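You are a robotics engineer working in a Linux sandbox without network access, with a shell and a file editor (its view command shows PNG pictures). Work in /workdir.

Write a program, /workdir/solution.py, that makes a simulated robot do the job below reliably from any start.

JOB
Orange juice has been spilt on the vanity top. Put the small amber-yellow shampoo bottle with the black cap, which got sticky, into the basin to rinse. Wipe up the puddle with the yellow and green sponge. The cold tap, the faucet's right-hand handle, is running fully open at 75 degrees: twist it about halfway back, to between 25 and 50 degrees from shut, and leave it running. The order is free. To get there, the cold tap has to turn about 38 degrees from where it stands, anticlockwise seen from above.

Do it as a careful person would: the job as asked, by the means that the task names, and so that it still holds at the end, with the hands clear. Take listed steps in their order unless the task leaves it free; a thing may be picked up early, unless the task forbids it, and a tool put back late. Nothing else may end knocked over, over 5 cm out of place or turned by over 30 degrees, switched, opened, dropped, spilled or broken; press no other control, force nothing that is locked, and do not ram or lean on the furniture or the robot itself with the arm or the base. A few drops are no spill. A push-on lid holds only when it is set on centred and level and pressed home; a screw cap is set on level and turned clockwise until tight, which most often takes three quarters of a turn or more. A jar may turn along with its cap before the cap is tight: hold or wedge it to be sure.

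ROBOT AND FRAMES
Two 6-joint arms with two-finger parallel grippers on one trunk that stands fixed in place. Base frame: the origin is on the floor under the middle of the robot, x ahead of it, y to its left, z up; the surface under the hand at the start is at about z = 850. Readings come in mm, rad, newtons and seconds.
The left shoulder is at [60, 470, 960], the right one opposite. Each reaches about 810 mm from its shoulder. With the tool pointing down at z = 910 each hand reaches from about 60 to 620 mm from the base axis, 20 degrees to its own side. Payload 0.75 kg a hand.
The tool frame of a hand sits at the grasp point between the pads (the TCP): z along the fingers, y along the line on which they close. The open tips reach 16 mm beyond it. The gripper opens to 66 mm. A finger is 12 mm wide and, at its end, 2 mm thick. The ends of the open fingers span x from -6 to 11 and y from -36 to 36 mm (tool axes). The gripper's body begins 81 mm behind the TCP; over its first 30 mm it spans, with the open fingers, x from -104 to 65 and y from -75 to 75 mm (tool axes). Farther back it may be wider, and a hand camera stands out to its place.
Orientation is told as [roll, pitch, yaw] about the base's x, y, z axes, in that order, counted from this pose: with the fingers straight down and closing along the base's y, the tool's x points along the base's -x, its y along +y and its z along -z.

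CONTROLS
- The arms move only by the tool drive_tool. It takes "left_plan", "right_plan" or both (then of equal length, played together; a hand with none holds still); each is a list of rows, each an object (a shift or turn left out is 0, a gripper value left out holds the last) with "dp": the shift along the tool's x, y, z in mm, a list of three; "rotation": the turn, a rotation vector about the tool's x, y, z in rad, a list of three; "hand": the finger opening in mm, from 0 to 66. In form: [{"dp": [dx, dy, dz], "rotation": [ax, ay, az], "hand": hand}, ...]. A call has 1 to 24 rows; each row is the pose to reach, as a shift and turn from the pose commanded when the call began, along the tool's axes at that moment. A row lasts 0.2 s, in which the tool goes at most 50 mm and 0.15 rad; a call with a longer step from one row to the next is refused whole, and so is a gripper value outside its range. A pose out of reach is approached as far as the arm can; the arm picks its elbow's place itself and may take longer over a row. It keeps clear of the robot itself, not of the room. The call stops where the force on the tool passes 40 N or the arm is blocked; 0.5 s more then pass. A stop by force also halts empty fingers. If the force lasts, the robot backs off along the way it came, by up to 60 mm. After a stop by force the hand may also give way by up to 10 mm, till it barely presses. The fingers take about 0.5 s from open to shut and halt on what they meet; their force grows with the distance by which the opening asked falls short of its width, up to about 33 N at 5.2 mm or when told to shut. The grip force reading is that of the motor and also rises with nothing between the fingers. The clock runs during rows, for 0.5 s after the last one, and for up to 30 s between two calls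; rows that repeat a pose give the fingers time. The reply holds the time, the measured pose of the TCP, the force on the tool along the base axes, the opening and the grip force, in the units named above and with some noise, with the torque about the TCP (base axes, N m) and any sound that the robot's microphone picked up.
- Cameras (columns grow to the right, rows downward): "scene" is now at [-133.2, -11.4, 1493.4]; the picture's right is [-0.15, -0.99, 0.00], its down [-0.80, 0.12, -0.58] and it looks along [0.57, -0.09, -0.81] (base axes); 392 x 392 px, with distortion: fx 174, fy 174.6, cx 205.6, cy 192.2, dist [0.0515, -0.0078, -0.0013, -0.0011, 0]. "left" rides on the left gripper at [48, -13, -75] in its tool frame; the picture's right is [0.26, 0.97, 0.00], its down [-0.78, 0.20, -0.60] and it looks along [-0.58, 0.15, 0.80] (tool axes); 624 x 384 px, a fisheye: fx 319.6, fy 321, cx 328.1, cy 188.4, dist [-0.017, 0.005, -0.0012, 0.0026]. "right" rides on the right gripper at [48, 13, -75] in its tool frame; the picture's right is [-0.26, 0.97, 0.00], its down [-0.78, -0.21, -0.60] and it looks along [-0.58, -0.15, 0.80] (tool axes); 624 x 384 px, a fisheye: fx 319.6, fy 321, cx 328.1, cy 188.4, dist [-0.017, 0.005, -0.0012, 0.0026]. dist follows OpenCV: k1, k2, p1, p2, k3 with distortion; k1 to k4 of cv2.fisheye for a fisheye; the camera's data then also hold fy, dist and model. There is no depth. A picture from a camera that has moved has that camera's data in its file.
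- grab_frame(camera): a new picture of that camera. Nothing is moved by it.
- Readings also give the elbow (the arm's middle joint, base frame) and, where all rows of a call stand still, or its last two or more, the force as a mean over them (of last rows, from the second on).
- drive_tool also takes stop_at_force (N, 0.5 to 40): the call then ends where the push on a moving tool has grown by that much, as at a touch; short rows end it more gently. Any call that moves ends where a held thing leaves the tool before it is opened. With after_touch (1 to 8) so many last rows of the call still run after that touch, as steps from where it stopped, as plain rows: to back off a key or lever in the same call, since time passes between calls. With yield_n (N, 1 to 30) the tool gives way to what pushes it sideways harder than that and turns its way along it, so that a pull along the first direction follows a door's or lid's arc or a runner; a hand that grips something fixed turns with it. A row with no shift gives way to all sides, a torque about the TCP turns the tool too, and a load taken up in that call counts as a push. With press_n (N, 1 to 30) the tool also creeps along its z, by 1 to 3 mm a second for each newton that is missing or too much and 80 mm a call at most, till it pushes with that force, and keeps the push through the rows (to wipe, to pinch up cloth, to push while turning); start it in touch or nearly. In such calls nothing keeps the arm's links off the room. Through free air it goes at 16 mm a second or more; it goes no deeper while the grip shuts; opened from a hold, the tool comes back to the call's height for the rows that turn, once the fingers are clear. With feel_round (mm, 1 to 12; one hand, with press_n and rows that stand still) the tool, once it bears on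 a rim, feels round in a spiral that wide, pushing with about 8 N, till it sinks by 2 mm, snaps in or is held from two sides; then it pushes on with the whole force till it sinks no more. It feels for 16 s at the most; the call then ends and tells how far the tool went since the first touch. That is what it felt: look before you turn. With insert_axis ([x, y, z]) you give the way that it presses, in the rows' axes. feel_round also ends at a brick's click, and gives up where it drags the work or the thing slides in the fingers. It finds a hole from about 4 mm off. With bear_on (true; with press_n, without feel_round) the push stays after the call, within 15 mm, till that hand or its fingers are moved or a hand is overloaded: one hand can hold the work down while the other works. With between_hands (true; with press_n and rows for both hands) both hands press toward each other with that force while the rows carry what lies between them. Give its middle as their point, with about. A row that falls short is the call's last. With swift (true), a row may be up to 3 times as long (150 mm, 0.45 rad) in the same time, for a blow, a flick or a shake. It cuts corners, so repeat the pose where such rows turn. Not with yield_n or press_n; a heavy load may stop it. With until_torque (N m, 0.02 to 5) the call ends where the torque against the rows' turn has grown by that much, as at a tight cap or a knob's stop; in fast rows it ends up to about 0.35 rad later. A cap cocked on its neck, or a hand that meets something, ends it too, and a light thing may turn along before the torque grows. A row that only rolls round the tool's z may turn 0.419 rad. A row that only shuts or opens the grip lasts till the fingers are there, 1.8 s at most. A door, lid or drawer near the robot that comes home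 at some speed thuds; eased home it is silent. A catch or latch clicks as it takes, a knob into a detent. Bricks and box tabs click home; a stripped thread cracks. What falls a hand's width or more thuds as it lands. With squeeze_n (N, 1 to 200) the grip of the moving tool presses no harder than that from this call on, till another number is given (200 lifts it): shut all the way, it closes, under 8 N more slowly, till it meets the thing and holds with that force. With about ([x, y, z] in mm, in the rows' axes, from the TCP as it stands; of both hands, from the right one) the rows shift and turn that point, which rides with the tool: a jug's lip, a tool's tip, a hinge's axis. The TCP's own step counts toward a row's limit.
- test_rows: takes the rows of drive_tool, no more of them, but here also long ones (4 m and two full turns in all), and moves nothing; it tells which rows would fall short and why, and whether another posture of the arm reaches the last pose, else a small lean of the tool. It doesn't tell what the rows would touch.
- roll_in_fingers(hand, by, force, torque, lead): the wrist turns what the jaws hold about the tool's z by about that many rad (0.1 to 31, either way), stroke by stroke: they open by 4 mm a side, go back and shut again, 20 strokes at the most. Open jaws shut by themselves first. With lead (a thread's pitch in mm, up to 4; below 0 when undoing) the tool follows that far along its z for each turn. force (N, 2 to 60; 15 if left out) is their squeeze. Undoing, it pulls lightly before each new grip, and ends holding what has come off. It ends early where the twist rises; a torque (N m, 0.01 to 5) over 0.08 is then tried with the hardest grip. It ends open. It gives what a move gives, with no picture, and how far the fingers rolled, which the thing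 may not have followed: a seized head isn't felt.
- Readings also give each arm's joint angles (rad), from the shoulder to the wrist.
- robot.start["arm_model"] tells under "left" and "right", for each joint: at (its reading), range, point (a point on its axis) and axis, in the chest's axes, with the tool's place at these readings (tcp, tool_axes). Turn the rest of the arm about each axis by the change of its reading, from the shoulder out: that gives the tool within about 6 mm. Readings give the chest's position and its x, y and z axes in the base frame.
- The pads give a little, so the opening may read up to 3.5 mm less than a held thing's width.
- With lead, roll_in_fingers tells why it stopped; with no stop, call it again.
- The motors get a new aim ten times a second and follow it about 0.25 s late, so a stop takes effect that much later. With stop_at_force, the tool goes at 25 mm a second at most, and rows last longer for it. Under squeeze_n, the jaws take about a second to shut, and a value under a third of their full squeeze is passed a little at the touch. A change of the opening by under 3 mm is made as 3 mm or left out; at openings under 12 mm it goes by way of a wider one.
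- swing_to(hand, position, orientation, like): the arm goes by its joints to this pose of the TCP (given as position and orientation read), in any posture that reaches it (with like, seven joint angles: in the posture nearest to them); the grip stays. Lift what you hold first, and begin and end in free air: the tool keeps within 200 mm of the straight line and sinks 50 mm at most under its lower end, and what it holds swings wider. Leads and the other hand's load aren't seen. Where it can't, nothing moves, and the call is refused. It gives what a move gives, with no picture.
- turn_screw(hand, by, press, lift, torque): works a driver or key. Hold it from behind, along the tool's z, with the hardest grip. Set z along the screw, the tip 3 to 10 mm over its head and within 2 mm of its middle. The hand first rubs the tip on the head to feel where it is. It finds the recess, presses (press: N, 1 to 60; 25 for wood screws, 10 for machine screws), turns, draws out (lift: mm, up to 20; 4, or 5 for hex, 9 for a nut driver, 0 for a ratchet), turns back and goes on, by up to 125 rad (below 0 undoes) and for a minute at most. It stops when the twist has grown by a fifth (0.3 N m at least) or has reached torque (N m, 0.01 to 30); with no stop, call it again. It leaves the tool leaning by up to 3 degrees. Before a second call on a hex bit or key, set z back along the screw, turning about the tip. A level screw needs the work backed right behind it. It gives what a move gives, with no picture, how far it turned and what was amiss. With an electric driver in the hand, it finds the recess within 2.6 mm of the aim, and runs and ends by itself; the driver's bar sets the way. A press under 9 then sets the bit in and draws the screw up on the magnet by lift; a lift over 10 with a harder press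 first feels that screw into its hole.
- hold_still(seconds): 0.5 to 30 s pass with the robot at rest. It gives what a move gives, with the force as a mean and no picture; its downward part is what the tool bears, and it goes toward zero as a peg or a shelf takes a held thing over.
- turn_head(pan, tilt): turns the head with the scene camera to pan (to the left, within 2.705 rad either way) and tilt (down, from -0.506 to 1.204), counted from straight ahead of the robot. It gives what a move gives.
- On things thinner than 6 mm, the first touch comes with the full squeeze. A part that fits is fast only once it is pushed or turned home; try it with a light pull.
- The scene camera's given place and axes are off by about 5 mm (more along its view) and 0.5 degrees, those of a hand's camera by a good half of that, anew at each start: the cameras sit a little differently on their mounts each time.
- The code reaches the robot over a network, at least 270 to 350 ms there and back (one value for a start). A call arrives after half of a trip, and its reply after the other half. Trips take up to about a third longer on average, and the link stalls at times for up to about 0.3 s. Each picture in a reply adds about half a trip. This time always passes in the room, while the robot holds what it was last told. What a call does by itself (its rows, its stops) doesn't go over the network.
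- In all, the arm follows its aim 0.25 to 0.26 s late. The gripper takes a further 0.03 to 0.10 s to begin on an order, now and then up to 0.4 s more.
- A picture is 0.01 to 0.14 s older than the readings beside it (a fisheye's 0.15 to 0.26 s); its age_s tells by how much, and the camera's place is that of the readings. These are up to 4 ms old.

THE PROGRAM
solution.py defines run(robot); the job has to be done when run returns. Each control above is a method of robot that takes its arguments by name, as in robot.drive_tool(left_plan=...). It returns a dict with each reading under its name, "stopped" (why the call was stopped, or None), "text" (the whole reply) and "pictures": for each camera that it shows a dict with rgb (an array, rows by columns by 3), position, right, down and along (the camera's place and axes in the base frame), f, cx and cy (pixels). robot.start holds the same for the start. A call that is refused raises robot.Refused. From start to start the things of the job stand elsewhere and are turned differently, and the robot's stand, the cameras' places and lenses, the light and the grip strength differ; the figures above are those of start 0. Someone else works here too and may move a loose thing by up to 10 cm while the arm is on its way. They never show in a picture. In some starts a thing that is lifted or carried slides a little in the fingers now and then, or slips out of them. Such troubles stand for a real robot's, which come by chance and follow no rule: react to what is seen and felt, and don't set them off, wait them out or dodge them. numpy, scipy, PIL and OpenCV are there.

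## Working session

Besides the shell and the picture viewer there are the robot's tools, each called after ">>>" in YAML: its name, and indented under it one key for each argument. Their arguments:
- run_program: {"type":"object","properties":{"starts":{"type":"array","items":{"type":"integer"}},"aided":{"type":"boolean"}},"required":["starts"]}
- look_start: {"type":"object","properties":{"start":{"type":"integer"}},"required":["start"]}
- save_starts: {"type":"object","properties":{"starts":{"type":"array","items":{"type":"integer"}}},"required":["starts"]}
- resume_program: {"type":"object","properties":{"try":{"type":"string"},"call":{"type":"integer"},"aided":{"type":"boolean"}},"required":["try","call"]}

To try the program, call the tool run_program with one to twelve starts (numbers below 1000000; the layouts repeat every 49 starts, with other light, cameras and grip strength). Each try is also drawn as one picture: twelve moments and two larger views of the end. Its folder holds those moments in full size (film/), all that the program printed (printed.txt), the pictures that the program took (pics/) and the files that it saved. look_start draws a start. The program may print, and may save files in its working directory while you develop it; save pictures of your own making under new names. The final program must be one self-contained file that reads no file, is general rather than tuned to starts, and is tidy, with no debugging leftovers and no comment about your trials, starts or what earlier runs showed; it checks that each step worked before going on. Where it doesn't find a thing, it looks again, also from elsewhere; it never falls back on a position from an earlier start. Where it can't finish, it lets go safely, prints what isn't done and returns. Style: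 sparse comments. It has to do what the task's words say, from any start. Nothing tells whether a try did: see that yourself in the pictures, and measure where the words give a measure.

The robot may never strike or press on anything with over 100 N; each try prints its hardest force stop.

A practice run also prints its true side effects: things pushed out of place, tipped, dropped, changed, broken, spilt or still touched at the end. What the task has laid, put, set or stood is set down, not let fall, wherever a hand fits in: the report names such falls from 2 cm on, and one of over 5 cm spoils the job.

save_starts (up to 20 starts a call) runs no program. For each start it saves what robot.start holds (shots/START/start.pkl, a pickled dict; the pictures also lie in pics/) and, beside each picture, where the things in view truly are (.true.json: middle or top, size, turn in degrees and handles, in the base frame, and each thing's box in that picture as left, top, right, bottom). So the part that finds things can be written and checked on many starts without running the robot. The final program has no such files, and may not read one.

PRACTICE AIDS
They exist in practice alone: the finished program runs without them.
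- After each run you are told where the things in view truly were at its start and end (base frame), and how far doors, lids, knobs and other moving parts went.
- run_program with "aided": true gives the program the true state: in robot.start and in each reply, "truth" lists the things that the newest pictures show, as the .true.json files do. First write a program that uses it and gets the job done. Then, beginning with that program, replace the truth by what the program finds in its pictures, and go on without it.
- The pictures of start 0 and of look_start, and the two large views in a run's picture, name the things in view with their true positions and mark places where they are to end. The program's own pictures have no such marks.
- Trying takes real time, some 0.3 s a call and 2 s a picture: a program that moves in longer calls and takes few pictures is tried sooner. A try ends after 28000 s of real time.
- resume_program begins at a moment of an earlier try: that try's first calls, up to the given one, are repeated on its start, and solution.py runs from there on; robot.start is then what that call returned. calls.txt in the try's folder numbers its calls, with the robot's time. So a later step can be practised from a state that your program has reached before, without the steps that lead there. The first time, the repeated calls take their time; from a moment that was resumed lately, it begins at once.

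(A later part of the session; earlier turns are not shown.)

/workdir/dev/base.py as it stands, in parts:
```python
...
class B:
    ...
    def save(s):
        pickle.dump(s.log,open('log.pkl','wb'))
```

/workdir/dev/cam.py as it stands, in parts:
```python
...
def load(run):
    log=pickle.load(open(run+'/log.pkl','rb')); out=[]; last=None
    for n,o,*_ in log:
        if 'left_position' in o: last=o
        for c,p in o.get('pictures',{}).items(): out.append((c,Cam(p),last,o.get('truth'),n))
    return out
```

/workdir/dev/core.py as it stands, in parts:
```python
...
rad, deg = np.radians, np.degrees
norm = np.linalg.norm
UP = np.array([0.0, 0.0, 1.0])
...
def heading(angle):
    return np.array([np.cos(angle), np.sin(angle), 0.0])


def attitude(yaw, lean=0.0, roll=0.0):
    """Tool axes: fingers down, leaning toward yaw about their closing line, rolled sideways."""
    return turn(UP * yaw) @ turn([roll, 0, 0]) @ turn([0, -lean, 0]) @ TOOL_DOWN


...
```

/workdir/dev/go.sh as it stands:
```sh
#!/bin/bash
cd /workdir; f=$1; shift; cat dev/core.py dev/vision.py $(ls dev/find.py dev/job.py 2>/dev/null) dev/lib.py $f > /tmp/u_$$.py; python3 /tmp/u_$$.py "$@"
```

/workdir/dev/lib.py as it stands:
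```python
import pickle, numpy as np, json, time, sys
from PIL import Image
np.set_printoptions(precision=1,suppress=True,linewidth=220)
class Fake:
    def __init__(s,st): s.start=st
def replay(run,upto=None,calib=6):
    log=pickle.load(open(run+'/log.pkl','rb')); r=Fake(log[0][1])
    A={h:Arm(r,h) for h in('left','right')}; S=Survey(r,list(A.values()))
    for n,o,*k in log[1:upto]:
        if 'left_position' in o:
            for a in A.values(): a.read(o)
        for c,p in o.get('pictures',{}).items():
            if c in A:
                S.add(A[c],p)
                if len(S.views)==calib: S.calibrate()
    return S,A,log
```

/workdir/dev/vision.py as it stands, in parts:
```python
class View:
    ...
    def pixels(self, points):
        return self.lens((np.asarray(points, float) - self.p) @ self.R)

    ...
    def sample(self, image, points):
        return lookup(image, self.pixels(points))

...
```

>>> run_program:
  starts: [2,18,5,17]
  aided: true

```text
start 2: the program ran to its end; ended at 67 s after 46 calls; force stops 0; side effects: sponge was laid on the spill, not wiped over it; picture: runs/016_start2/film.png
truly, at the start (base frame, mm): small shampoo bottle middle [329.0, -92.0, 893.0], turned -169.0 degrees; basin top [513.0, 220.0, 682.0], turned -90.0 degrees; sponge middle [420.0, -117.0, 866.0]; cold tap middle [720.0, 160.0, 915.0], turned to 75.0 degrees (shut 0.0, open 75.0); lid middle [329.0, -92.0, 932.0], turned -169.0 degrees
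truly, at the end (base frame, mm): small shampoo bottle middle [329.0, -92.0, 893.0], turned -169.0 degrees; basin top [513.0, 220.0, 682.0], turned -90.0 degrees; sponge middle [420.0, -117.0, 866.0]; cold tap middle [726.0, 149.0, 915.0], turned to 46.1 degrees (shut 0.0, open 75.0); lid middle [329.0, -92.0, 932.0], turned -169.0 degrees; drain stopper middle [513.0, 220.0, 694.0], slid to 0.0 (shut 0.0, open 10.0); hot tap middle [745.0, 304.0, 915.0], turned to 0.0 degrees (shut 0.0, open 75.0)
truly, parts that move: cold tap turns from 0 (shut) to 75 (open) degrees: 75 at the start, 46.1 to 75 on the way, 46.1 at the end; drain stopper slides from 0 (shut) to 10 (open) mm: 0 at the start, 0 to 0 on the way, 0 at the end; sanitiser pump slides from 0 (shut) to 13 (open) mm: -0 at the start, -0 to -0 on the way, -0 at the end; drain knob slides from 0 (shut) to 30 (open) mm: -0 at the start, -0 to -0 on the way, -0 at the end; hot tap turns from 0 (shut) to 75 (open) degrees: 0 at the start, 0 to 0 on the way, 0 at the end
-0.2] dq [-0.9 -0.2  0.   3.7 -1.8 -0.6]
lean 34 [ 640.3  180.3 1004.2]
  look left True true [ 638.4  179.9 1006.1] res [-0.5 -0.2 -1.1] [ 0.   0.1 -0.1] dq [-0.9 -0.2  0.   3.7 -1.8 -0.6]
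lean 38 [ 607.3  138.5 1013.8]
  look left True true [ 606.7  136.4 1014.3] res [-0.7  0.1 -0. ] [ 0.1 -0.  -0. ] dq [-0.9 -0.2  0.   3.7 -1.8 -0.6]
  look left True true [661.2 128.7 941.3] res [ 0.1 -0.6  0.2] [ 0.2 -0.  -0.1] dq [-0.9 -0.2  0.1  3.6 -1.8 -0.6]
  look left True true [689.5 136.6 921.9] res [-1.4  0.1 -0.6] [0.2 0.1 0. ] dq [-0.9 -0.2  0.1  3.6 -1.8 -0.6]
 left p [689.5 136.6 921.9] F [-25.2, 21.4, 2.4] w 66.0 g 0.0 None t 37.7
184 left p [688.  126.8 920.2] F [-15.8, 13.5, 2.6] w 66.0 g 0.0 None t 39.7
  look left True true [688.4 126.2 921.3] res [-0.9 -0.3  0.5] [ 0.   0.3 -0.1] dq [-0.8 -0.2  0.2  3.7 -1.9 -0.7]
   tip [-48.8  -6.2  -5.4] 187 lever 195.0
192 left p [688.3 123.  918.3] F [24.1, -22.0, -2.8] w 66.0 g 0.1 None t 41.5
  look left True true [688.9 123.1 918.3] res [-0.2 -0.3  0.5] [ 0.1  0.4 -0.1] dq [-0.9 -0.3  0.3  3.7 -1.9 -0.7]
   tip [-47.4  -9.5  -8.4] 191 lever 195.0
200 left p [689.7 119.  914. ] F [11.4, -11.1, -6.6] w 66.0 g 0.1 None t 43.6
  look left True true [690.2 118.7 914.2] res [ 0.4 -0.5  0.7] [ 0.   0.4 -0.2] dq [-0.9 -0.3  0.4  3.7 -2.  -0.7]
   tip [-44.9 -14.2 -12.3] 198 lever 197.0
208 left p [692.2 111.6 919.4] F [-1.7, 1.6, -6.7] w 66.0 g 0.1 None t 45.7
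  look left True true [691.3 111.9 919.3] res [-0.5 -0.3  0.7] [ 0.1  0.3 -0.2] dq [-0.9 -0.4  0.4  3.7 -2.  -0.7]
   tip [-42.6 -21.5  -7.6] 207 lever 208.0
216 left p [694.5 107.7 918.8] F [18.4, -16.9, -7.4] w 66.0 g 0.0 None t 47.6
  look left True true [694.7 107.5 919.1] res [-0.3 -0.4  0.9] [-0.   0.2 -0.3] dq [-0.9 -0.4  0.5  3.7 -2.  -0.7]
   tip [-37.4 -26.5  -7.6] 215 lever 217.0
224 left p [697.  103.8 920.4] F [-12.3, 10.4, -3.1] w 66.0 g 0.1 None t 49.6
  look left True true [696.4 104.  919.6] res [-0.8 -0.2  0.1] [ 0.1  0.2 -0.3] dq [-0.9 -0.4  0.5  3.7 -2.1 -0.7]
   tip [-34.5 -30.4  -6.9] 221 lever 223.9
lean 28 [ 584.   193.6 1072.6]
  look left True true [ 582.5  198.7 1079.8] res [-0.7  0.2 -0.7] [-0.1  0.3  0. ] dq [-0.9 -0.4  0.5  3.7 -2.  -0.7]
lean 34 [ 640.3  180.3 1004.2]
  look left True true [ 639.6  179.2 1004.2] res [ 0.3  0.  -1. ] [-0.   0.1  0.1] dq [-0.9 -0.4  0.5  3.7 -2.  -0.7]
lean 38 [ 607.3  138.5 1013.8]
  look left True true [ 606.4  136.9 1015.1] res [-0.2  0.   0.1] [ 0.  -0.   0.1] dq [-0.8 -0.4  0.5  3.7 -2.  -0.7]

start 18: the program ran to its end; ended at 63 s after 46 calls; force stops 0; side effects: sponge was laid on the spill, not wiped over it; picture: runs/016_start18/film.png
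truly, at the start (base frame, mm): small shampoo bottle middle [410.0, -152.0, 893.0], turned -19.0 degrees; basin top [563.0, 270.0, 682.0], turned -90.0 degrees; sponge middle [629.0, -21.0, 866.0]; cold tap middle [770.0, 210.0, 915.0], turned to 75.0 degrees (shut 0.0, open 75.0); lid middle [410.0, -152.0, 932.0], turned -19.0 degrees; drain stopper middle [563.0, 270.0, 694.0], slid to 0.0 (shut 0.0, open 10.0)
truly, at the end (base frame, mm): small shampoo bottle middle [410.0, -152.0, 893.0], turned -19.0 degrees; basin top [563.0, 270.0, 682.0], turned -90.0 degrees; sponge middle [629.0, -21.0, 866.0]; cold tap middle [777.0, 198.0, 915.0], turned to 44.5 degrees (shut 0.0, open 75.0); lid middle [410.0, -152.0, 932.0], turned -19.0 degrees; drain stopper middle [563.0, 270.0, 694.0], slid to 0.0 (shut 0.0, open 10.0)
truly, parts that move: cold tap turns from 0 (shut) to 75 (open) degrees: 75 at the start, 44.5 to 75 on the way, 44.5 at the end; drain stopper slides from 0 (shut) to 10 (open) mm: 0 at the start, 0 to 0 on the way, 0 at the end; sanitiser pump slides from 0 (shut) to 13 (open) mm: -0 at the start, -0 to -0 on the way, -0 at the end; drain knob slides from 0 (shut) to 30 (open) mm: -0 at the start, -0 to -0 on the way, -0 at the end; hot tap turns from 0 (shut) to 75 (open) degrees: 0 at the start, 0 to 0 on the way, 0 at the end
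4] res [-0.1  0.1 -0.3] [ 0.1 -0.  -0. ] dq [ 0.2  0.  -0.1  1.2 -1.6 -1.9]
lean 38 [683.1 224.9 998. ]
  look left True true [682.9 223.8 996.7] res [-0.1  0.3 -0.1] [0.2 0.  0. ] dq [ 0.2  0.  -0.1  1.2 -1.5 -1.9]
lean 42 [ 652.9  177.7 1005.3]
  look left True true [ 653.1  176.7 1005.7] res [-0.6  0.2 -0. ] [0.2 0.1 0. ] dq [ 0.2  0.  -0.1  1.2 -1.5 -1.9]
  look left False true [708.7 184.  936.9] res [-0.6  0.2 -0. ] [0.2 0.1 0. ] dq [ 0.2  0.  -0.1  1.2 -1.5 -1.9]
  look left False true [738.1 186.  923.7] res [-0.6  0.2 -0. ] [0.2 0.1 0. ] dq [ 0.2  0.  -0.1  1.2 -1.5 -1.9]
 left p [738.1 186.  923.7] F [4.0, -4.0, 5.2] w 66.0 g 0.1 None t 34.6
184 left p [737.2 179.8 919.6] F [22.3, -13.1, -2.1] w 66.0 g 0.0 None t 36.4
  look left False true [737.2 179.8 919.6] res [-0.6  0.2 -0. ] [0.2 0.1 0. ] dq [ 0.2  0.  -0.1  1.2 -1.5 -1.9]
   tip [-47.2  -3.4  -7. ] 184 lever 195.0
192 left p [736.1 172.2 916.8] F [22.8, -15.7, -4.7] w 66.0 g 0.0 None t 38.1
  look left False true [736.1 172.2 916.8] res [-0.6  0.2 -0. ] [0.2 0.1 0. ] dq [ 0.2  0.  -0.1  1.2 -1.5 -1.9]
   tip [-47.1 -11.4  -9.8] 194 lever 195.0
200 left p [735.9 169.2 913.1] F [28.3, -17.8, -6.4] w 66.0 g 0.1 None t 40.0
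  look left False true [735.9 169.2 913.1] res [-0.6  0.2 -0. ] [0.2 0.1 0. ] dq [ 0.2  0.  -0.1  1.2 -1.5 -1.9]
   tip [-46.4 -14.7 -13.7] 198 lever 195.1
208 left p [738.8 165.7 918.5] F [-14.3, 8.3, -3.8] w 66.0 g 0.0 None t 42.1
  look left False true [738.8 165.7 918.5] res [-0.6  0.2 -0. ] [0.2 0.1 0. ] dq [ 0.2  0.  -0.1  1.2 -1.5 -1.9]
   tip [-42.2 -18.7  -8.5] 204 lever 203.3
216 left p [741.7 158.1 926.2] F [-17.7, 10.4, 0.0] w 66.0 g 0.1 None t 44.2
  look left False true [741.7 158.1 926.2] res [-0.6  0.2 -0. ] [0.2 0.1 0. ] dq [ 0.2  0.  -0.1  1.2 -1.5 -1.9]
   tip [-37.6 -27.1  -0.3] 216 lever 216.3
224 left p [742.4 153.2 926.1] F [26.2, -16.4, -4.9] w 66.0 g 0.1 None t 46.1
  look left False true [742.4 153.2 926.1] res [-0.6  0.2 -0. ] [0.2 0.1 0. ] dq [ 0.2  0.  -0.1  1.2 -1.5 -1.9]
   tip [-34.4 -33.2  -0.3] 224 lever 225.5
lean 32 [ 621.5  234.8 1062.2]
  look left True true [ 620.2  237.8 1065. ] res [-0.6  0.  -0.4] [0.1 0.1 0. ] dq [ 0.2  0.  -0.1  1.2 -1.5 -1.9]
lean 38 [683.1 224.9 998. ]
  look left True true [ 683.6  225.6 1001.1] res [-0.1 -0.1 -0.7] [ 0.1 -0.   0.1] dq [ 0.2  0.1 -0.1  1.2 -1.5 -1.9]
lean 42 [ 652.9  177.7 1005.3]
  look left True true [ 652.1  175.2 1006.6] res [-0.6  0.2  0.4] [0.2 0.  0.1] dq [ 0.2  0.1 -0.1  1.2 -1.5 -1.9]

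start 5: the program ran to its end; ended at 63 s after 41 calls; force stops 0; side effects: sponge was laid on the spill, not wiped over it; picture: runs/016_start5/film.png
truly, at the start (base frame, mm): small shampoo bottle middle [363.0, -268.0, 893.0], turned 113.0 degrees; basin top [513.0, 270.0, 682.0], turned -90.0 degrees; sponge middle [390.0, -88.0, 866.0]; cold tap middle [720.0, 210.0, 915.0], turned to 75.0 degrees (shut 0.0, open 75.0); lid middle [363.0, -268.0, 932.0], turned 113.0 degrees; drain stopper middle [513.0, 270.0, 694.0], slid to 0.0 (shut 0.0, open 10.0); hot tap middle [745.0, 354.0, 915.0], turned to 0.0 degrees (shut 0.0, open 75.0); drain knob middle [774.0, 278.0, 930.0], slid to -0.0 (shut 0.0, open 30.0); sanitiser pump middle [763.0, 62.0, 1059.0], slid to -0.0 (shut 0.0, open 13.0); hand sanitiser bottle middle [767.0, 61.0, 941.0], turned -98.0 degrees
truly, at the end (base frame, mm): small shampoo bottle middle [363.0, -268.0, 893.0], turned 113.0 degrees; basin top [513.0, 270.0, 682.0], turned -90.0 degrees; sponge middle [390.0, -88.0, 866.0]; cold tap middle [733.0, 194.0, 915.0], turned to 26.9 degrees (shut 0.0, open 75.0); lid middle [363.0, -268.0, 932.0], turned 113.0 degrees; drain stopper middle [513.0, 270.0, 694.0], slid to 0.0 (shut 0.0, open 10.0); hot tap middle [745.0, 354.0, 915.0], turned to 0.0 degrees (shut 0.0, open 75.0)
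truly, parts that move: cold tap turns from 0 (shut) to 75 (open) degrees: 75 at the start, 26.9 to 75 on the way, 26.9 at the end; drain stopper slides from 0 (shut) to 10 (open) mm: 0 at the start, 0 to 0 on the way, 0 at the end; hot tap turns from 0 (shut) to 75 (open) degrees: 0 at the start, 0 to 0 on the way, 0 at the end; drain knob slides from 0 (shut) to 30 (open) mm: -0 at the start, -0 to -0 on the way, -0 at the end; sanitiser pump slides from 0 (shut) to 13 (open) mm: -0 at the start, -0 to -0 on the way, -0 at the end
 -0.2  0.1] dq [ 0.1  0.   0.1 -1.1  1.7  1.2]
lean 30 [ 644.9  222.6 1010.1]
  look left True true [ 645.1  220.5 1009.4] res [-0.1 -0.4 -0.4] [ 0.1 -0.1  0.1] dq [ 0.1  0.   0.1 -1.1  1.6  1.3]
lean 34 [ 615.7  181.5 1021.7]
  look left True true [ 614.   180.1 1023.8] res [-0.7  0.2 -0.2] [0.1 0.  0.2] dq [ 0.1  0.1  0.  -1.1  1.7  1.3]
  look left True true [659.2 180.6 937.3] res [-0.7 -0.3 -0.5] [-0.1  0.1  0.1] dq [ 0.1  0.1  0.1 -1.1  1.7  1.3]
  look left True true [689.5 185.5 920.9] res [-1.2 -0.2  0.2] [-0.1  0.1  0. ] dq [ 0.2  0.   0.1 -1.1  1.7  1.3]
 left p [689.5 185.5 920.9] F [-18.8, 12.3, 2.1] w 66.0 g 0.1 None t 32.1
184 left p [691.5 180.5 920.4] F [-20.2, 16.0, 2.6] w 66.0 g 0.1 None t 34.1
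  look left True true [690.9 180.5 920.6] res [-1.6 -0.1  0.4] [-0.1  0.2 -0. ] dq [ 0.2 -0.   0.2 -1.1  1.6  1.4]
   tip [-47.3  -1.7  -5.9] 182 lever 195.7
192 left p [691.9 175.2 920.8] F [-19.8, 18.8, 2.2] w 66.0 g 0.0 None t 36.3
  look left True true [691.9 174.9 920.7] res [-1.5 -0.3  0.3] [-0.1  0.2 -0. ] dq [ 0.2 -0.1  0.2 -1.1  1.6  1.4]
   tip [-46.3  -7.3  -5.8] 189 lever 204.1
200 left p [692.6 166.6 921.6] F [-19.6, 17.7, 1.8] w 66.0 g 0.1 None t 38.5
  look left True true [692.6 166.2 921.7] res [-1.3 -0.6  0.5] [-0.1  0.3 -0.1] dq [ 0.2 -0.1  0.3 -1.   1.6  1.4]
   tip [-45.3 -16.1  -5. ] 200 lever 216.3
208 left p [694.7 157.9 923.1] F [-21.4, 19.0, 3.0] w 66.0 g 0.1 None t 40.5
  look left True true [694.2 158.  923.4] res [-1.7 -0.4  0.8] [-0.1  0.3 -0. ] dq [ 0.2 -0.1  0.4 -1.   1.6  1.4]
   tip [-43.7 -24.3  -3.4] 209 lever 226.0
216 left p [698.6 152.2 923.7] F [-21.8, 18.8, 2.9] w 66.0 g 0.0 None t 42.8
  look left True true [698.6 152.4 923.4] res [-1.5 -0.1  0.5] [-0.1  0.3 -0.1] dq [ 0.2 -0.2  0.4 -1.   1.5  1.4]
   tip [-39.1 -30.   -3.4] 217 lever 235.6
224 left p [702.9 148.3 922.7] F [-23.9, 19.0, 4.0] w 66.0 g 0.0 None t 44.9
  look left True true [702.5 148.6 922.4] res [-1.9  0.2  0.3] [-0.2  0.2 -0.1] dq [ 0.2 -0.2  0.4 -1.   1.5  1.4]
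   tip [-35.  -33.8  -4.4] 224 lever 243.0
lean 26 [ 587.1  232.6 1077.5]
  look left True true [ 587.3  235.8 1087.6] res [ 0.4  0.2 -0.3] [ 0.1 -0.  -0. ] dq [ 0.2 -0.2  0.4 -1.   1.5  1.4]
lean 30 [ 644.9  222.6 1010.1]
  look left True true [ 645.7  223.2 1009.7] res [ 1.  -0.   0.2] [ 0.2 -0.2  0.1] dq [ 0.2 -0.2  0.4 -1.   1.5  1.4]
lean 34 [ 615.7  181.5 1021.7]
  look left True true [ 614.5  180.4 1019.6] res [-0.   0.6 -0.2] [0.2 0.1 0.2] dq [ 0.2 -0.2  0.4 -1.   1.5  1.4]

start 17: the program ran to its end; ended at 62 s after 43 calls; force stops 0; side effects: sponge was laid on the spill, not wiped over it; picture: runs/016_start17/film.png
truly, at the start (base frame, mm): small shampoo bottle middle [492.0, -37.0, 893.0], turned -120.0 degrees; basin top [513.0, 270.0, 682.0], turned -90.0 degrees; sponge middle [371.0, -33.0, 866.0]; cold tap middle [720.0, 210.0, 915.0], turned to 75.0 degrees (shut 0.0, open 75.0); lid middle [492.0, -37.0, 932.0], turned -120.0 degrees; drain stopper middle [513.0, 270.0, 694.0], slid to 0.0 (shut 0.0, open 10.0); hot tap middle [745.0, 354.0, 915.0], turned to 0.0 degrees (shut 0.0, open 75.0); drain knob middle [774.0, 278.0, 930.0], slid to -0.0 (shut 0.0, open 30.0); sanitiser pump middle [763.0, 62.0, 1059.0], slid to -0.0 (shut 0.0, open 13.0); hand sanitiser bottle middle [767.0, 61.0, 941.0], turned -98.0 degrees
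truly, at the end (base frame, mm): small shampoo bottle middle [492.0, -37.0, 893.0], turned -120.0 degrees; basin top [513.0, 270.0, 682.0], turned -90.0 degrees; sponge middle [371.0, -33.0, 866.0]; cold tap middle [729.0, 196.0, 915.0], turned to 36.5 degrees (shut 0.0, open 75.0); lid middle [492.0, -37.0, 932.0], turned -120.0 degrees; drain stopper middle [513.0, 270.0, 694.0], slid to 0.0 (shut 0.0, open 10.0); hot tap middle [745.0, 354.0, 915.0], turned to 0.0 degrees (shut 0.0, open 75.0)
truly, parts that move: cold tap turns from 0 (shut) to 75 (open) degrees: 75 at the start, 36.5 to 75 on the way, 36.5 at the end; drain stopper slides from 0 (shut) to 10 (open) mm: 0 at the start, 0 to 0 on the way, 0 at the end; hot tap turns from 0 (shut) to 75 (open) degrees: 0 at the start, 0 to 0 on the way, 0 at the end; drain knob slides from 0 (shut) to 30 (open) mm: -0 at the start, -0 to -0 on the way, -0 at the end; sanitiser pump slides from 0 (shut) to 13 (open) mm: -0 at the start, -0 to -0 on the way, -0 at the end
 -0.   0. ] dq [-0.6  0.  -0.1  1.4 -0.5  0.7]
lean 30 [ 644.9  222.6 1010.1]
  look left True true [ 642.3  219.6 1015.3] res [ 0.6 -1.   0.2] [-0.1 -0.2 -0.1] dq [-0.6  0.  -0.1  1.4 -0.5  0.8]
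lean 34 [ 615.7  181.5 1021.7]
  look left True true [ 614.6  179.7 1019.6] res [-0.7 -0.3 -0.2] [-0.1  0.   0.1] dq [-0.6  0.  -0.1  1.4 -0.5  0.8]
  look left True true [660.  179.8 936. ] res [-0.2 -0.5 -0.6] [-0.1  0.   0. ] dq [-0.6  0.  -0.1  1.4 -0.6  0.8]
  look left True true [689.3 186.7 922.2] res [-0.7 -0.8 -0.4] [-0.1  0.  -0. ] dq [-0.6  0.  -0.   1.4 -0.6  0.9]
 left p [689.3 186.7 922.2] F [-22.1, 14.2, 1.9] w 66.0 g 0.0 None t 33.1
184 left p [689.6 176.5 921. ] F [-21.3, 17.5, 1.5] w 66.0 g 0.1 None t 35.0
  look left True true [689.3 176.9 921.4] res [-0.9 -0.3  0.1] [-0.   0.2 -0.1] dq [-0.6 -0.   0.   1.5 -0.7  0.9]
   tip [-48.5  -5.4  -5.5] 186 lever 195.0
192 left p [692.  175.6 920.6] F [-22.7, 18.8, 0.9] w 66.0 g 0.0 None t 37.0
  look left True true [691.5 175.7 920.9] res [-1.2 -0.1  0.4] [-0.1  0.4 -0.1] dq [-0.6 -0.1  0.1  1.5 -0.7  0.9]
   tip [-46.6  -6.5  -5.7] 188 lever 196.7
200 left p [693.9 166.6 921.6] F [-16.4, 14.2, 2.1] w 66.0 g 0.1 None t 39.1
  look left True true [693.9 166.7 921.5] res [-1.1  0.1  0.3] [-0.2  0.3 -0.2] dq [-0.6 -0.1  0.2  1.5 -0.8  0.9]
   tip [-44.4 -15.5  -5.4] 199 lever 208.3
208 left p [694.9 158.7 923.2] F [-24.6, 21.5, 1.6] w 66.0 g 0.0 None t 40.9
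  look left True true [694.4 158.8 923.2] res [-1.4  0.2  0.3] [-0.2  0.3 -0.2] dq [-0.6 -0.2  0.3  1.5 -0.8  0.9]
   tip [-43.4 -23.4  -3.4] 208 lever 217.3
216 left p [698.3 151.3 923.4] F [-25.6, 22.0, 1.9] w 66.0 g 0.1 None t 42.7
  look left True true [698.4 151.4 923.4] res [-1.2  0.2  0.3] [-0.2  0.2 -0.1] dq [-0.6 -0.2  0.3  1.5 -0.8  0.9]
   tip [-39.2 -31.   -3.4] 218 lever 227.3
224 left p [702.4 148.1 922. ] F [-27.8, 20.3, 2.3] w 66.0 g 0.2 None t 44.6
  look left True true [702.  148.2 921.7] res [-1.6  0.3  0.1] [-0.1  0.4 -0.2] dq [-0.6 -0.2  0.4  1.6 -0.8  0.9]
   tip [-35.4 -34.2  -5.1] 224 lever 233.4
lean 26 [ 587.1  232.6 1077.5]
  look left True true [ 587.2  235.8 1084.8] res [ 0.1  0.4 -0.3] [ 0.1  0.1 -0. ] dq [-0.6 -0.2  0.4  1.5 -0.8  0.9]
lean 30 [ 644.9  222.6 1010.1]
  look left True true [ 644.5  224.  1010.3] res [ 0.5 -0.1 -0.6] [0.1 0.  0. ] dq [-0.6 -0.2  0.4  1.5 -0.8  0.9]
lean 34 [ 615.7  181.5 1021.7]
  look left True true [ 615.3  181.7 1018.4] res [-0.3  0.3  0.1] [0.1 0.  0.2] dq [-0.6 -0.2  0.4  1.5 -0.8  0.9]
```

```bash
cd /workdir; cat > dev/u14.py <<'EOF'
import pickle
out={}
for run in ['016_start2','016_start18','016_start5','016_start17']:
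    S,A,log=replay('runs/'+run)
    T={t['name']:t for t in log[-2][1]['truth']} if 'truth' in log[-2][1] else {}
    piv=None
    for n,o,*k in log:
        for t in o.get('truth',[]):
            if t['name']=='cold tap': piv=np.array(t['pivot'],float); now=t['now']
    for v in S.views: v.arm=v.arm.side; v.marks=None
    out[run]=(S.views,piv,now)
pickle.dump(out,open('/tmp/tap.pkl','wb'))
EOF
dev/go.sh dev/u14.py; cat > dev/u15.py <<'EOF'
D=pickle.load(open('/tmp/tap.pkl','rb')); rows=[]
for run,(V,piv,now) in D.items():
    row=[]
    for i in (6,7,8,-3,-2,-1):
        v=V[i]; c=v.pixels(np.r_[piv[:2]+[-15,-10],900]).astype(int)
        im=np.pad(v.rgb,((80,80),(80,80),(0,0)))[c[1]+80-60:c[1]+80+60,c[0]+80-60:c[0]+80+60][::-1,::-1]
        row.append(cv2.resize(im,None,fx=3,fy=3,interpolation=cv2.INTER_CUBIC))
    rows.append(np.hstack(row))
Image.fromarray(np.vstack(rows)).save('/tmp/m.png')
EOF
dev/go.sh dev/u15.py
```

```text
(no output)
```

View /tmp/m.png

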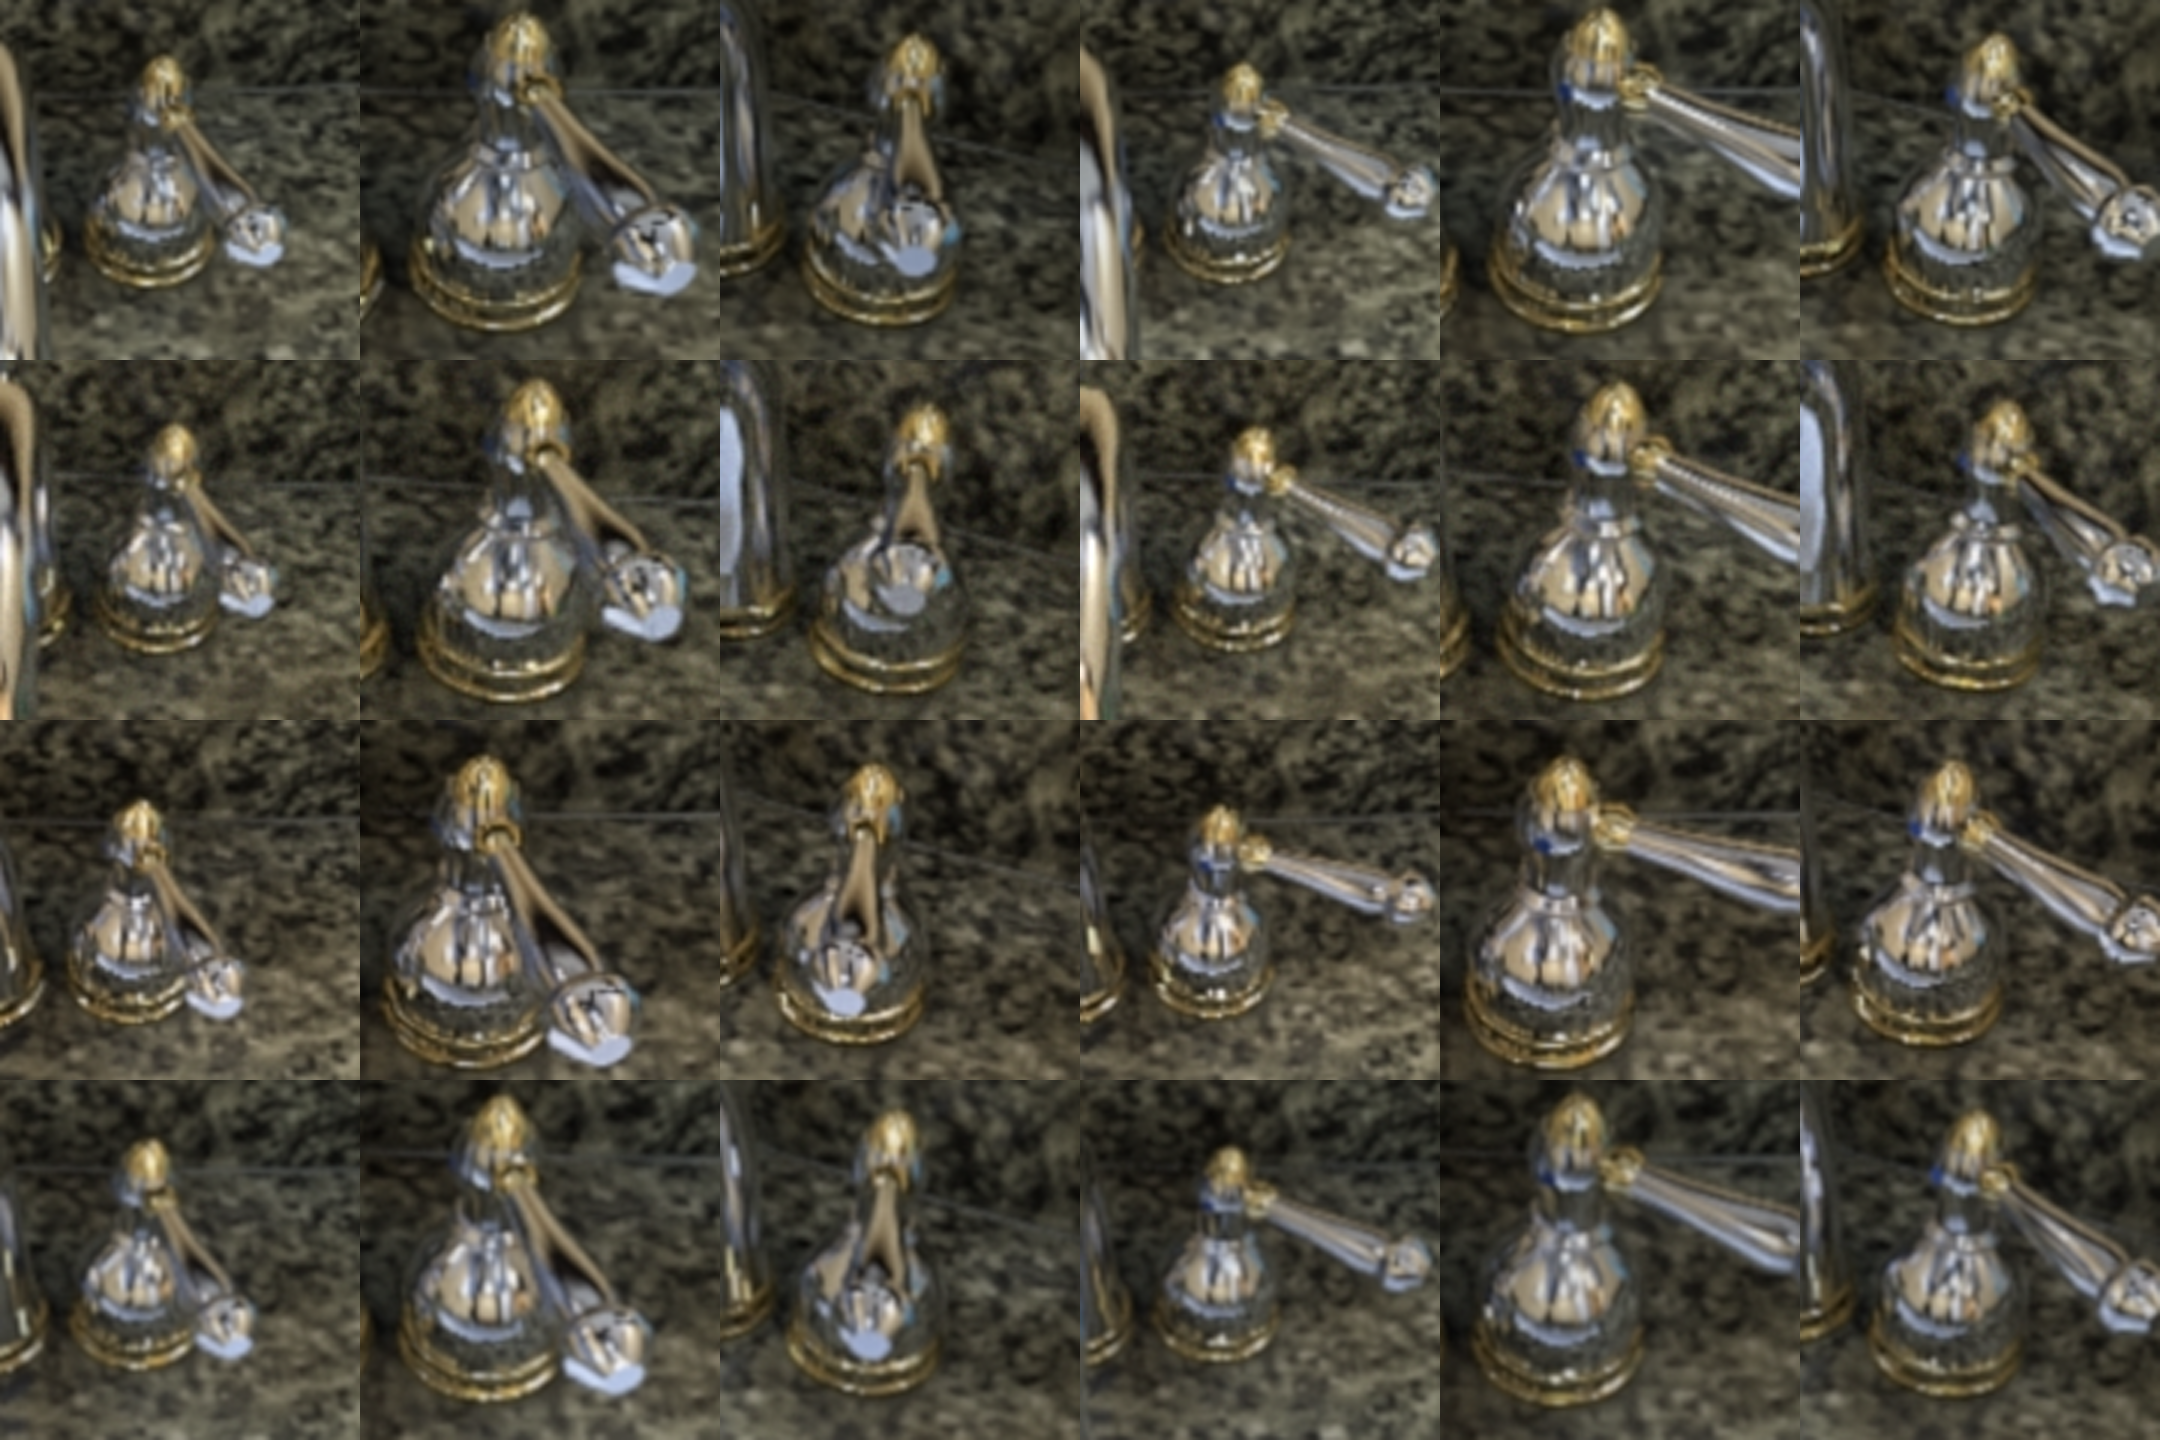

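```bash
cd /workdir; cat > dev/u16.py <<'EOF'
D=pickle.load(open('/tmp/tap.pkl','rb')); rows=[]
def sphere_score(v,img,pts,r,rings):
    ray=pts-v.p; ray/=norm(ray,axis=-1,keepdims=True)
    side=np.cross(ray,UP); side/=norm(side,axis=-1,keepdims=True); up=np.cross(side,ray)
    def ring(k,angles): return np.mean([v.sample(img,pts+k*(np.cos(a)*up+np.sin(a)*side)) for a in rad(angles)],0)
    return (ring(r*.75,np.arange(0,360,45))+ring(r*.3,np.arange(0,360,90)))/2-ring(r*1.6,rings)
for run,(V,piv,now) in D.items():
    for ids in ((6,7,8),(-3,-2,-1)):
        g=np.stack(np.meshgrid(*[np.arange(-14,14.1,.5)]*2,np.arange(920,934,.5),indexing='ij'),-1)+np.r_[piv[:2],0]
        s=sum(sphere_score(V[i],np.clip(V[i].warm,0,.4)*np.clip(V[i].light+.3,0,.6),g,5,np.arange(-90,91,30)) for i in ids)
        at=np.unravel_index(np.argmax(s),s.shape); f=g[at]
        print(run,'finial',f-np.r_[piv[:2],0],s[at])
        lever=195 if ids[0]==6 else 270-now
        row=[]
        for i in ids:
            v=V[i]; c=v.pixels(np.r_[f[:2]+[-20,-20],900]).astype(int); k=3
            shine=np.clip(v.light-1.5*np.minimum(v.warm,0),0,.8)
            im=v.rgb if 1 else 0
            ims=[]
            for im in (v.rgb,np.repeat((shine*300).clip(0,255).astype(np.uint8)[...,None],3,2)):
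                im=np.pad(im,((80,80),(80,80),(0,0)))[c[1]+80-60:c[1]+80+60,c[0]+80-60:c[0]+80+60]
                im=cv2.resize(im,None,fx=k,fy=k,interpolation=cv2.INTER_CUBIC)
                for P,col in [(f,(255,0,0))]+[(np.r_[f[:2],917]+r*heading(rad(lever)),(0,255,0)) for r in (10,30,47.5,60)]+[(np.r_[f[:2],852]+20*heading(a),(255,0,255)) for a in rad(np.arange(60,270,30))]:
                    u=(v.pixels(P)-c+60+.5)*k-.5; cv2.circle(im,tuple(np.round(u).astype(int).tolist()),2,col,-1)
                ims.append(im[::-1,::-1])
            row+=ims
        rows.append(np.hstack(row))
Image.fromarray(np.vstack(rows[:6])).save('/tmp/m.png')
EOF
dev/go.sh dev/u16.py
```

```text
016_start2 finial [  0.   -7.5 927. ] 0.228455
016_start2 finial [ -0.5  -5.  927. ] 0.21409829
016_start18 finial [ -6.5  -7.5 930.5] 0.20252436
016_start18 finial [ -5.5  -7.5 930.5] 0.19404142
016_start5 finial [ -6.    1.5 925. ] 0.23686281
016_start5 finial [ -6.    2.5 924. ] 0.2761506
016_start17 finial [ -4.   0. 929.] 0.26123258
016_start17 finial [  0.  -2. 926.] 0.25206697
```

View /tmp/m.png

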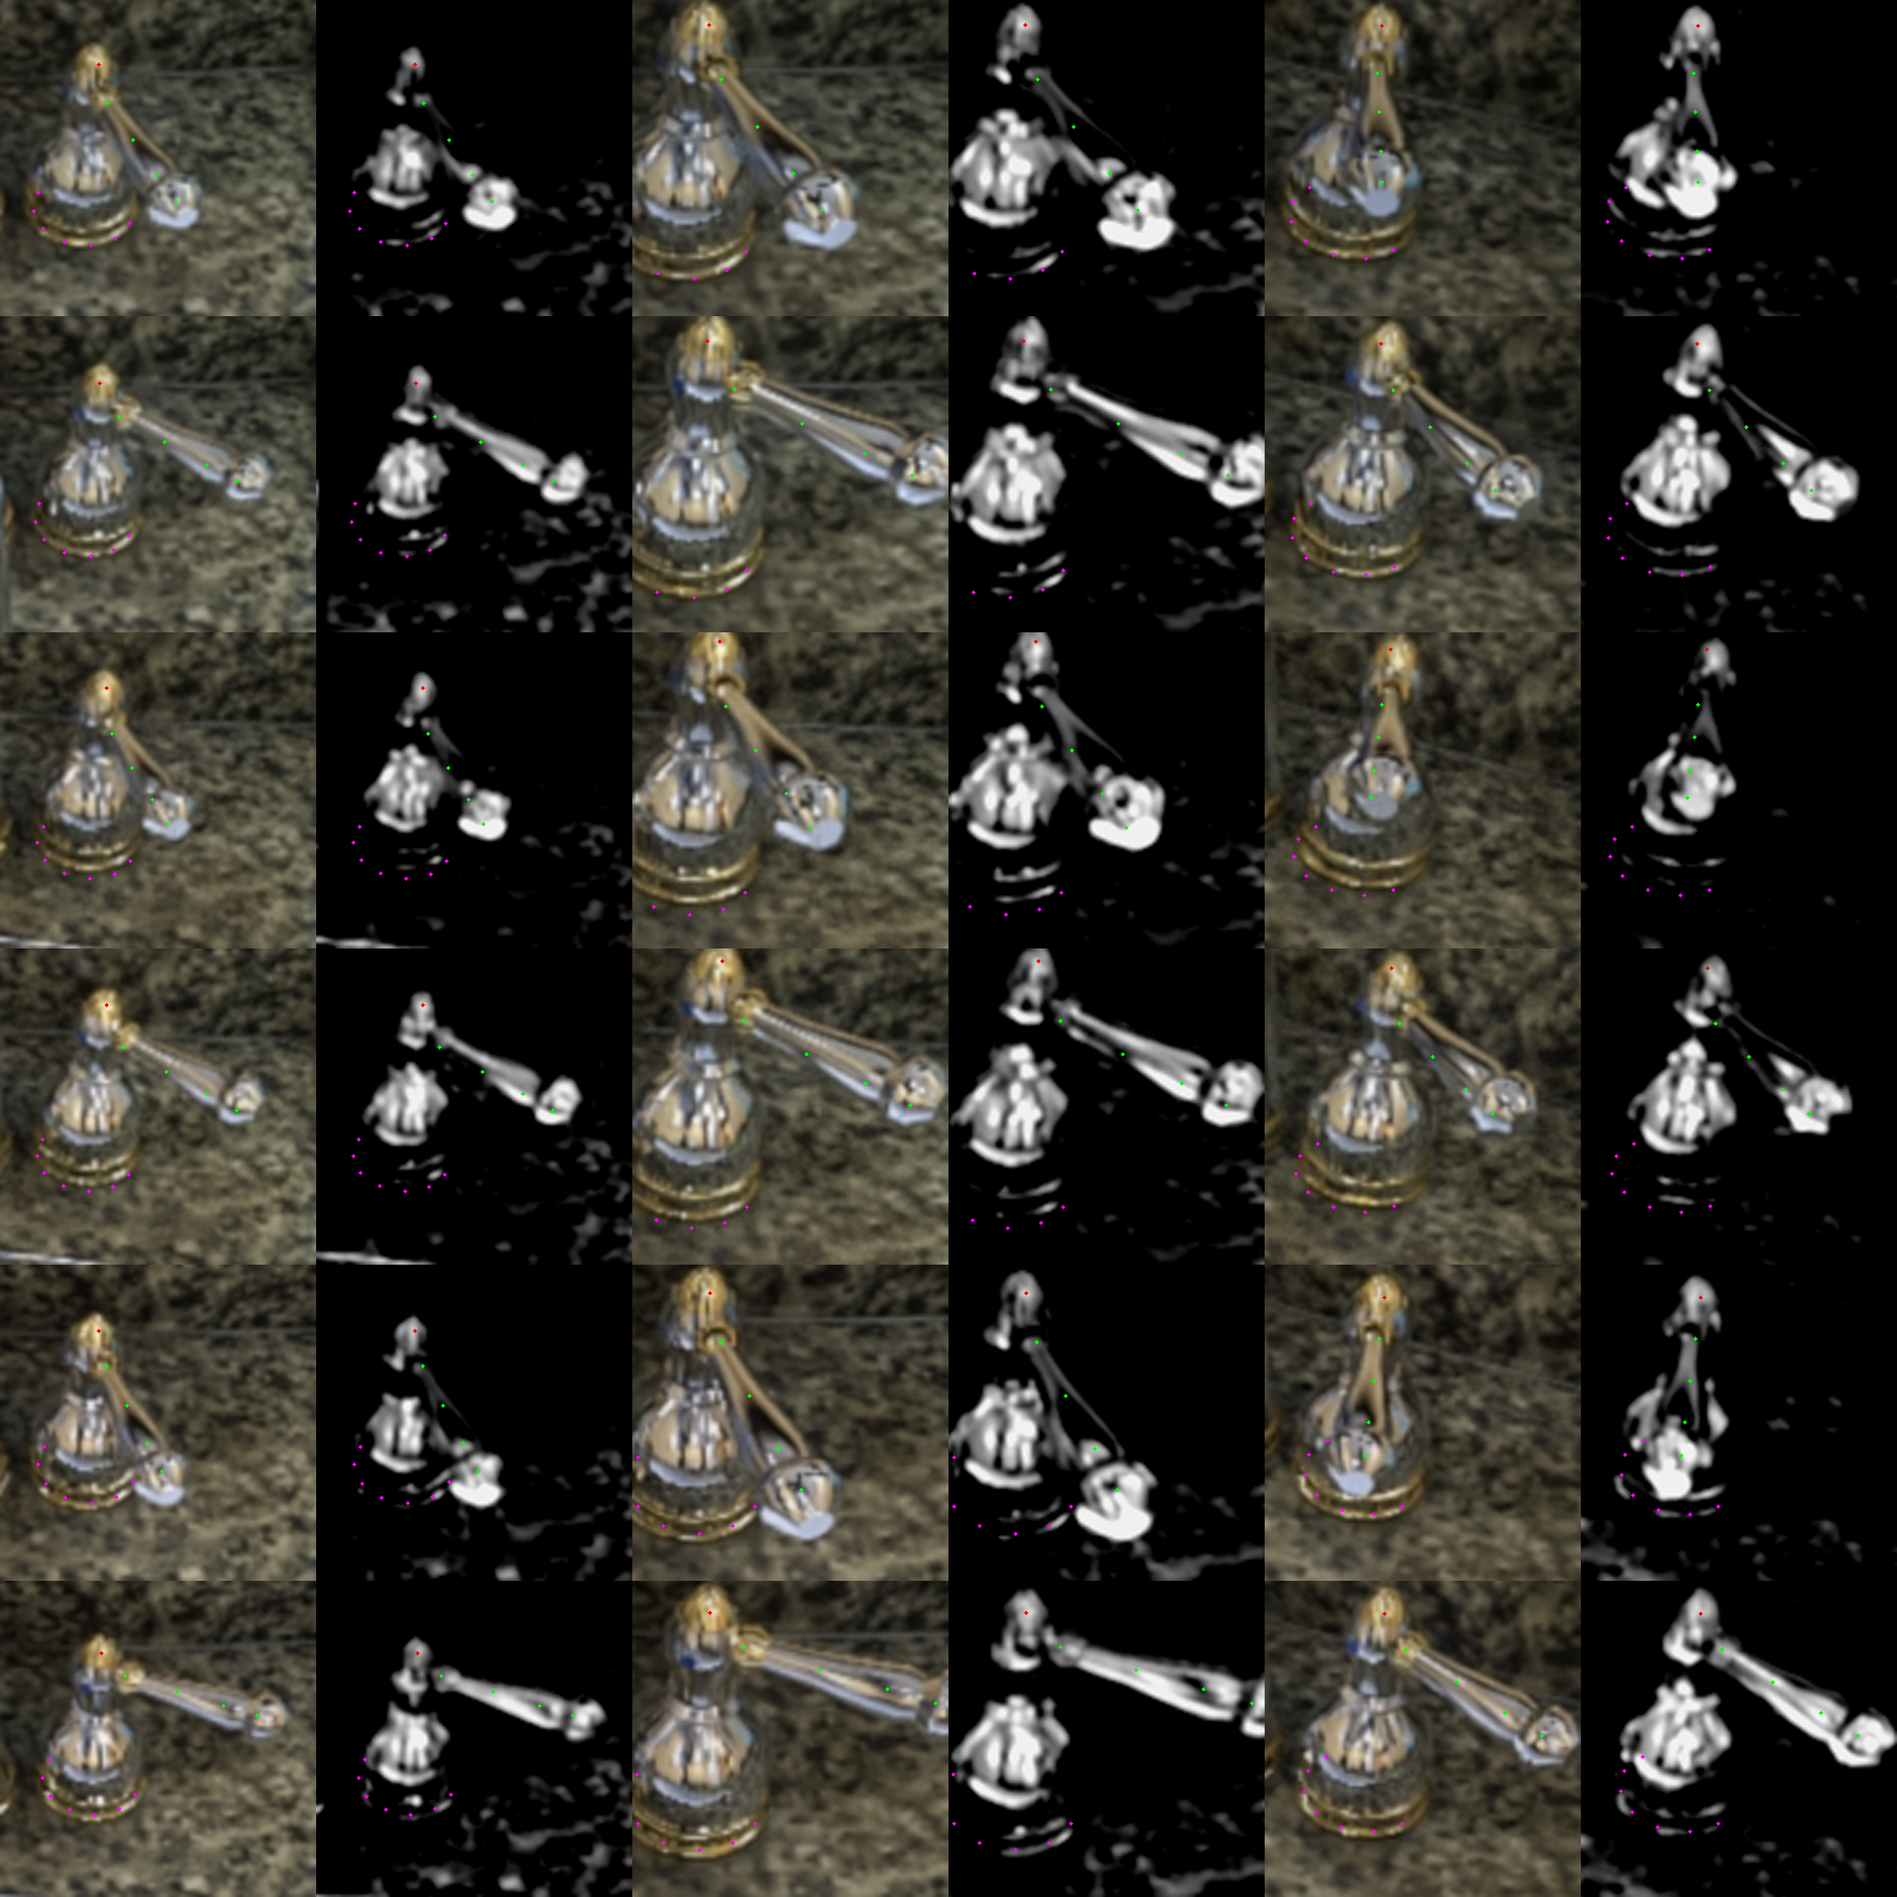

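```bash
cd /workdir; cat > dev/u17.py <<'EOF'
D=pickle.load(open('/tmp/tap.pkl','rb'))
V,piv,now=D['016_start17']; f=np.r_[piv[:2]+[-1,-1],0]
arch=np.array([[0,55,850],[-4,55,905],[-20,55,940],[-50,55,955],[-80,55,945],[-98,55,922],[-104,55,905.]])
ims=[]
for i in (5,8,9,-1):
    v=V[i]; im=v.rgb.copy()
    for P in arch: cv2.circle(im,tuple(np.round(v.pixels(P+f)).astype(int).tolist()),2,(255,0,0),-1)
    ims.append(im[::-1,::-1])
Image.fromarray(np.vstack([np.hstack(ims[:2]),np.hstack(ims[2:])])).save('/tmp/m.png')
sp=np.vstack([np.linspace(a,b,6) for a,b in zip(arch[:-1],arch[1:])])
fing=np.vstack([np.linspace([2,35,16,5],[2,50,-35,16],10),np.linspace([2,50,-35,16],[0,52,-81,24],10)])
sh=np.array([60,470,960.])
for pv in ((745,217),(745,167),(795,217),(795,167)):
  for want in (8,20):
    P=np.r_[pv,0.]; out=[]
    for a in (179,195,210,224):
        F=P+53*heading(rad(a))+UP*915; best=None
        for yaw in np.arange(10,-35,-1):
            R=attitude(rad(yaw),rad(65)); p=F-R@[2.5,33,16]; s=597-norm(p-200*R[:,2]-sh)
            if best is None or s>best[0]: best=s,yaw,p,R
            if s>want: break
        s,yaw,p,R=best; loc=(sp+P-p)@R
        df=(norm(loc[:,None]-fing[:,:3],axis=-1)-fing[:,3]).min()-12
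        db=norm(np.maximum(np.maximum([-104,-75,-111]-loc,loc-[65,75,-81]),0),axis=1).min()-12
        out.append('a%d yaw%4d sp%3d fing%3d body%3d'%(a,yaw,s,df,db))
    print(pv,want,' | '.join(out))
EOF
dev/go.sh dev/u17.py
```

```text
(745, 217) 8 a179 yaw  10 sp 46 fing 18 body 53 | a195 yaw  10 sp 36 fing 32 body 59 | a210 yaw  10 sp 24 fing 45 body 64 | a224 yaw  10 sp 12 fing 54 body 68
(745, 217) 20 a179 yaw  10 sp 46 fing 18 body 53 | a195 yaw  10 sp 36 fing 32 body 59 | a210 yaw  10 sp 24 fing 45 body 64 | a224 yaw   7 sp 21 fing 52 body 63
(745, 167) 8 a179 yaw  10 sp 16 fing 18 body 53 | a195 yaw   9 sp  8 fing 32 body 58 | a210 yaw   4 sp 10 fing 39 body 55 | a224 yaw   0 sp  8 fing 44 body 51
(745, 167) 20 a179 yaw   8 sp 22 fing 17 body 51 | a195 yaw   5 sp 20 fing 28 body 52 | a210 yaw   0 sp 21 fing 35 body 49 | a224 yaw  -5 sp 21 fing 38 body 43
(795, 217) 8 a179 yaw   9 sp  8 fing 18 body 52 | a195 yaw   5 sp  9 fing 28 body 52 | a210 yaw   0 sp 10 fing 35 body 49 | a224 yaw  -5 sp  8 fing 38 body 43
(795, 217) 20 a179 yaw   4 sp 21 fing 13 body 46 | a195 yaw   0 sp 21 fing 24 body 46 | a210 yaw  -5 sp 20 fing 30 body 41 | a224 yaw -12 sp 21 fing 30 body 30
(795, 167) 8 a179 yaw  -2 sp  8 fing  8 body 40 | a195 yaw  -7 sp  9 fing 17 body 36 | a210 yaw -13 sp  9 fing 22 body 28 | a224 yaw -21 sp  8 fing 18 body 13
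(795, 167) 20 a179 yaw  -8 sp 20 fing  3 body 35 | a195 yaw -13 sp 20 fing 12 body 29 | a210 yaw -21 sp 20 fing 12 body 16 | a224 yaw -34 sp 17 fing  0 body -9
```

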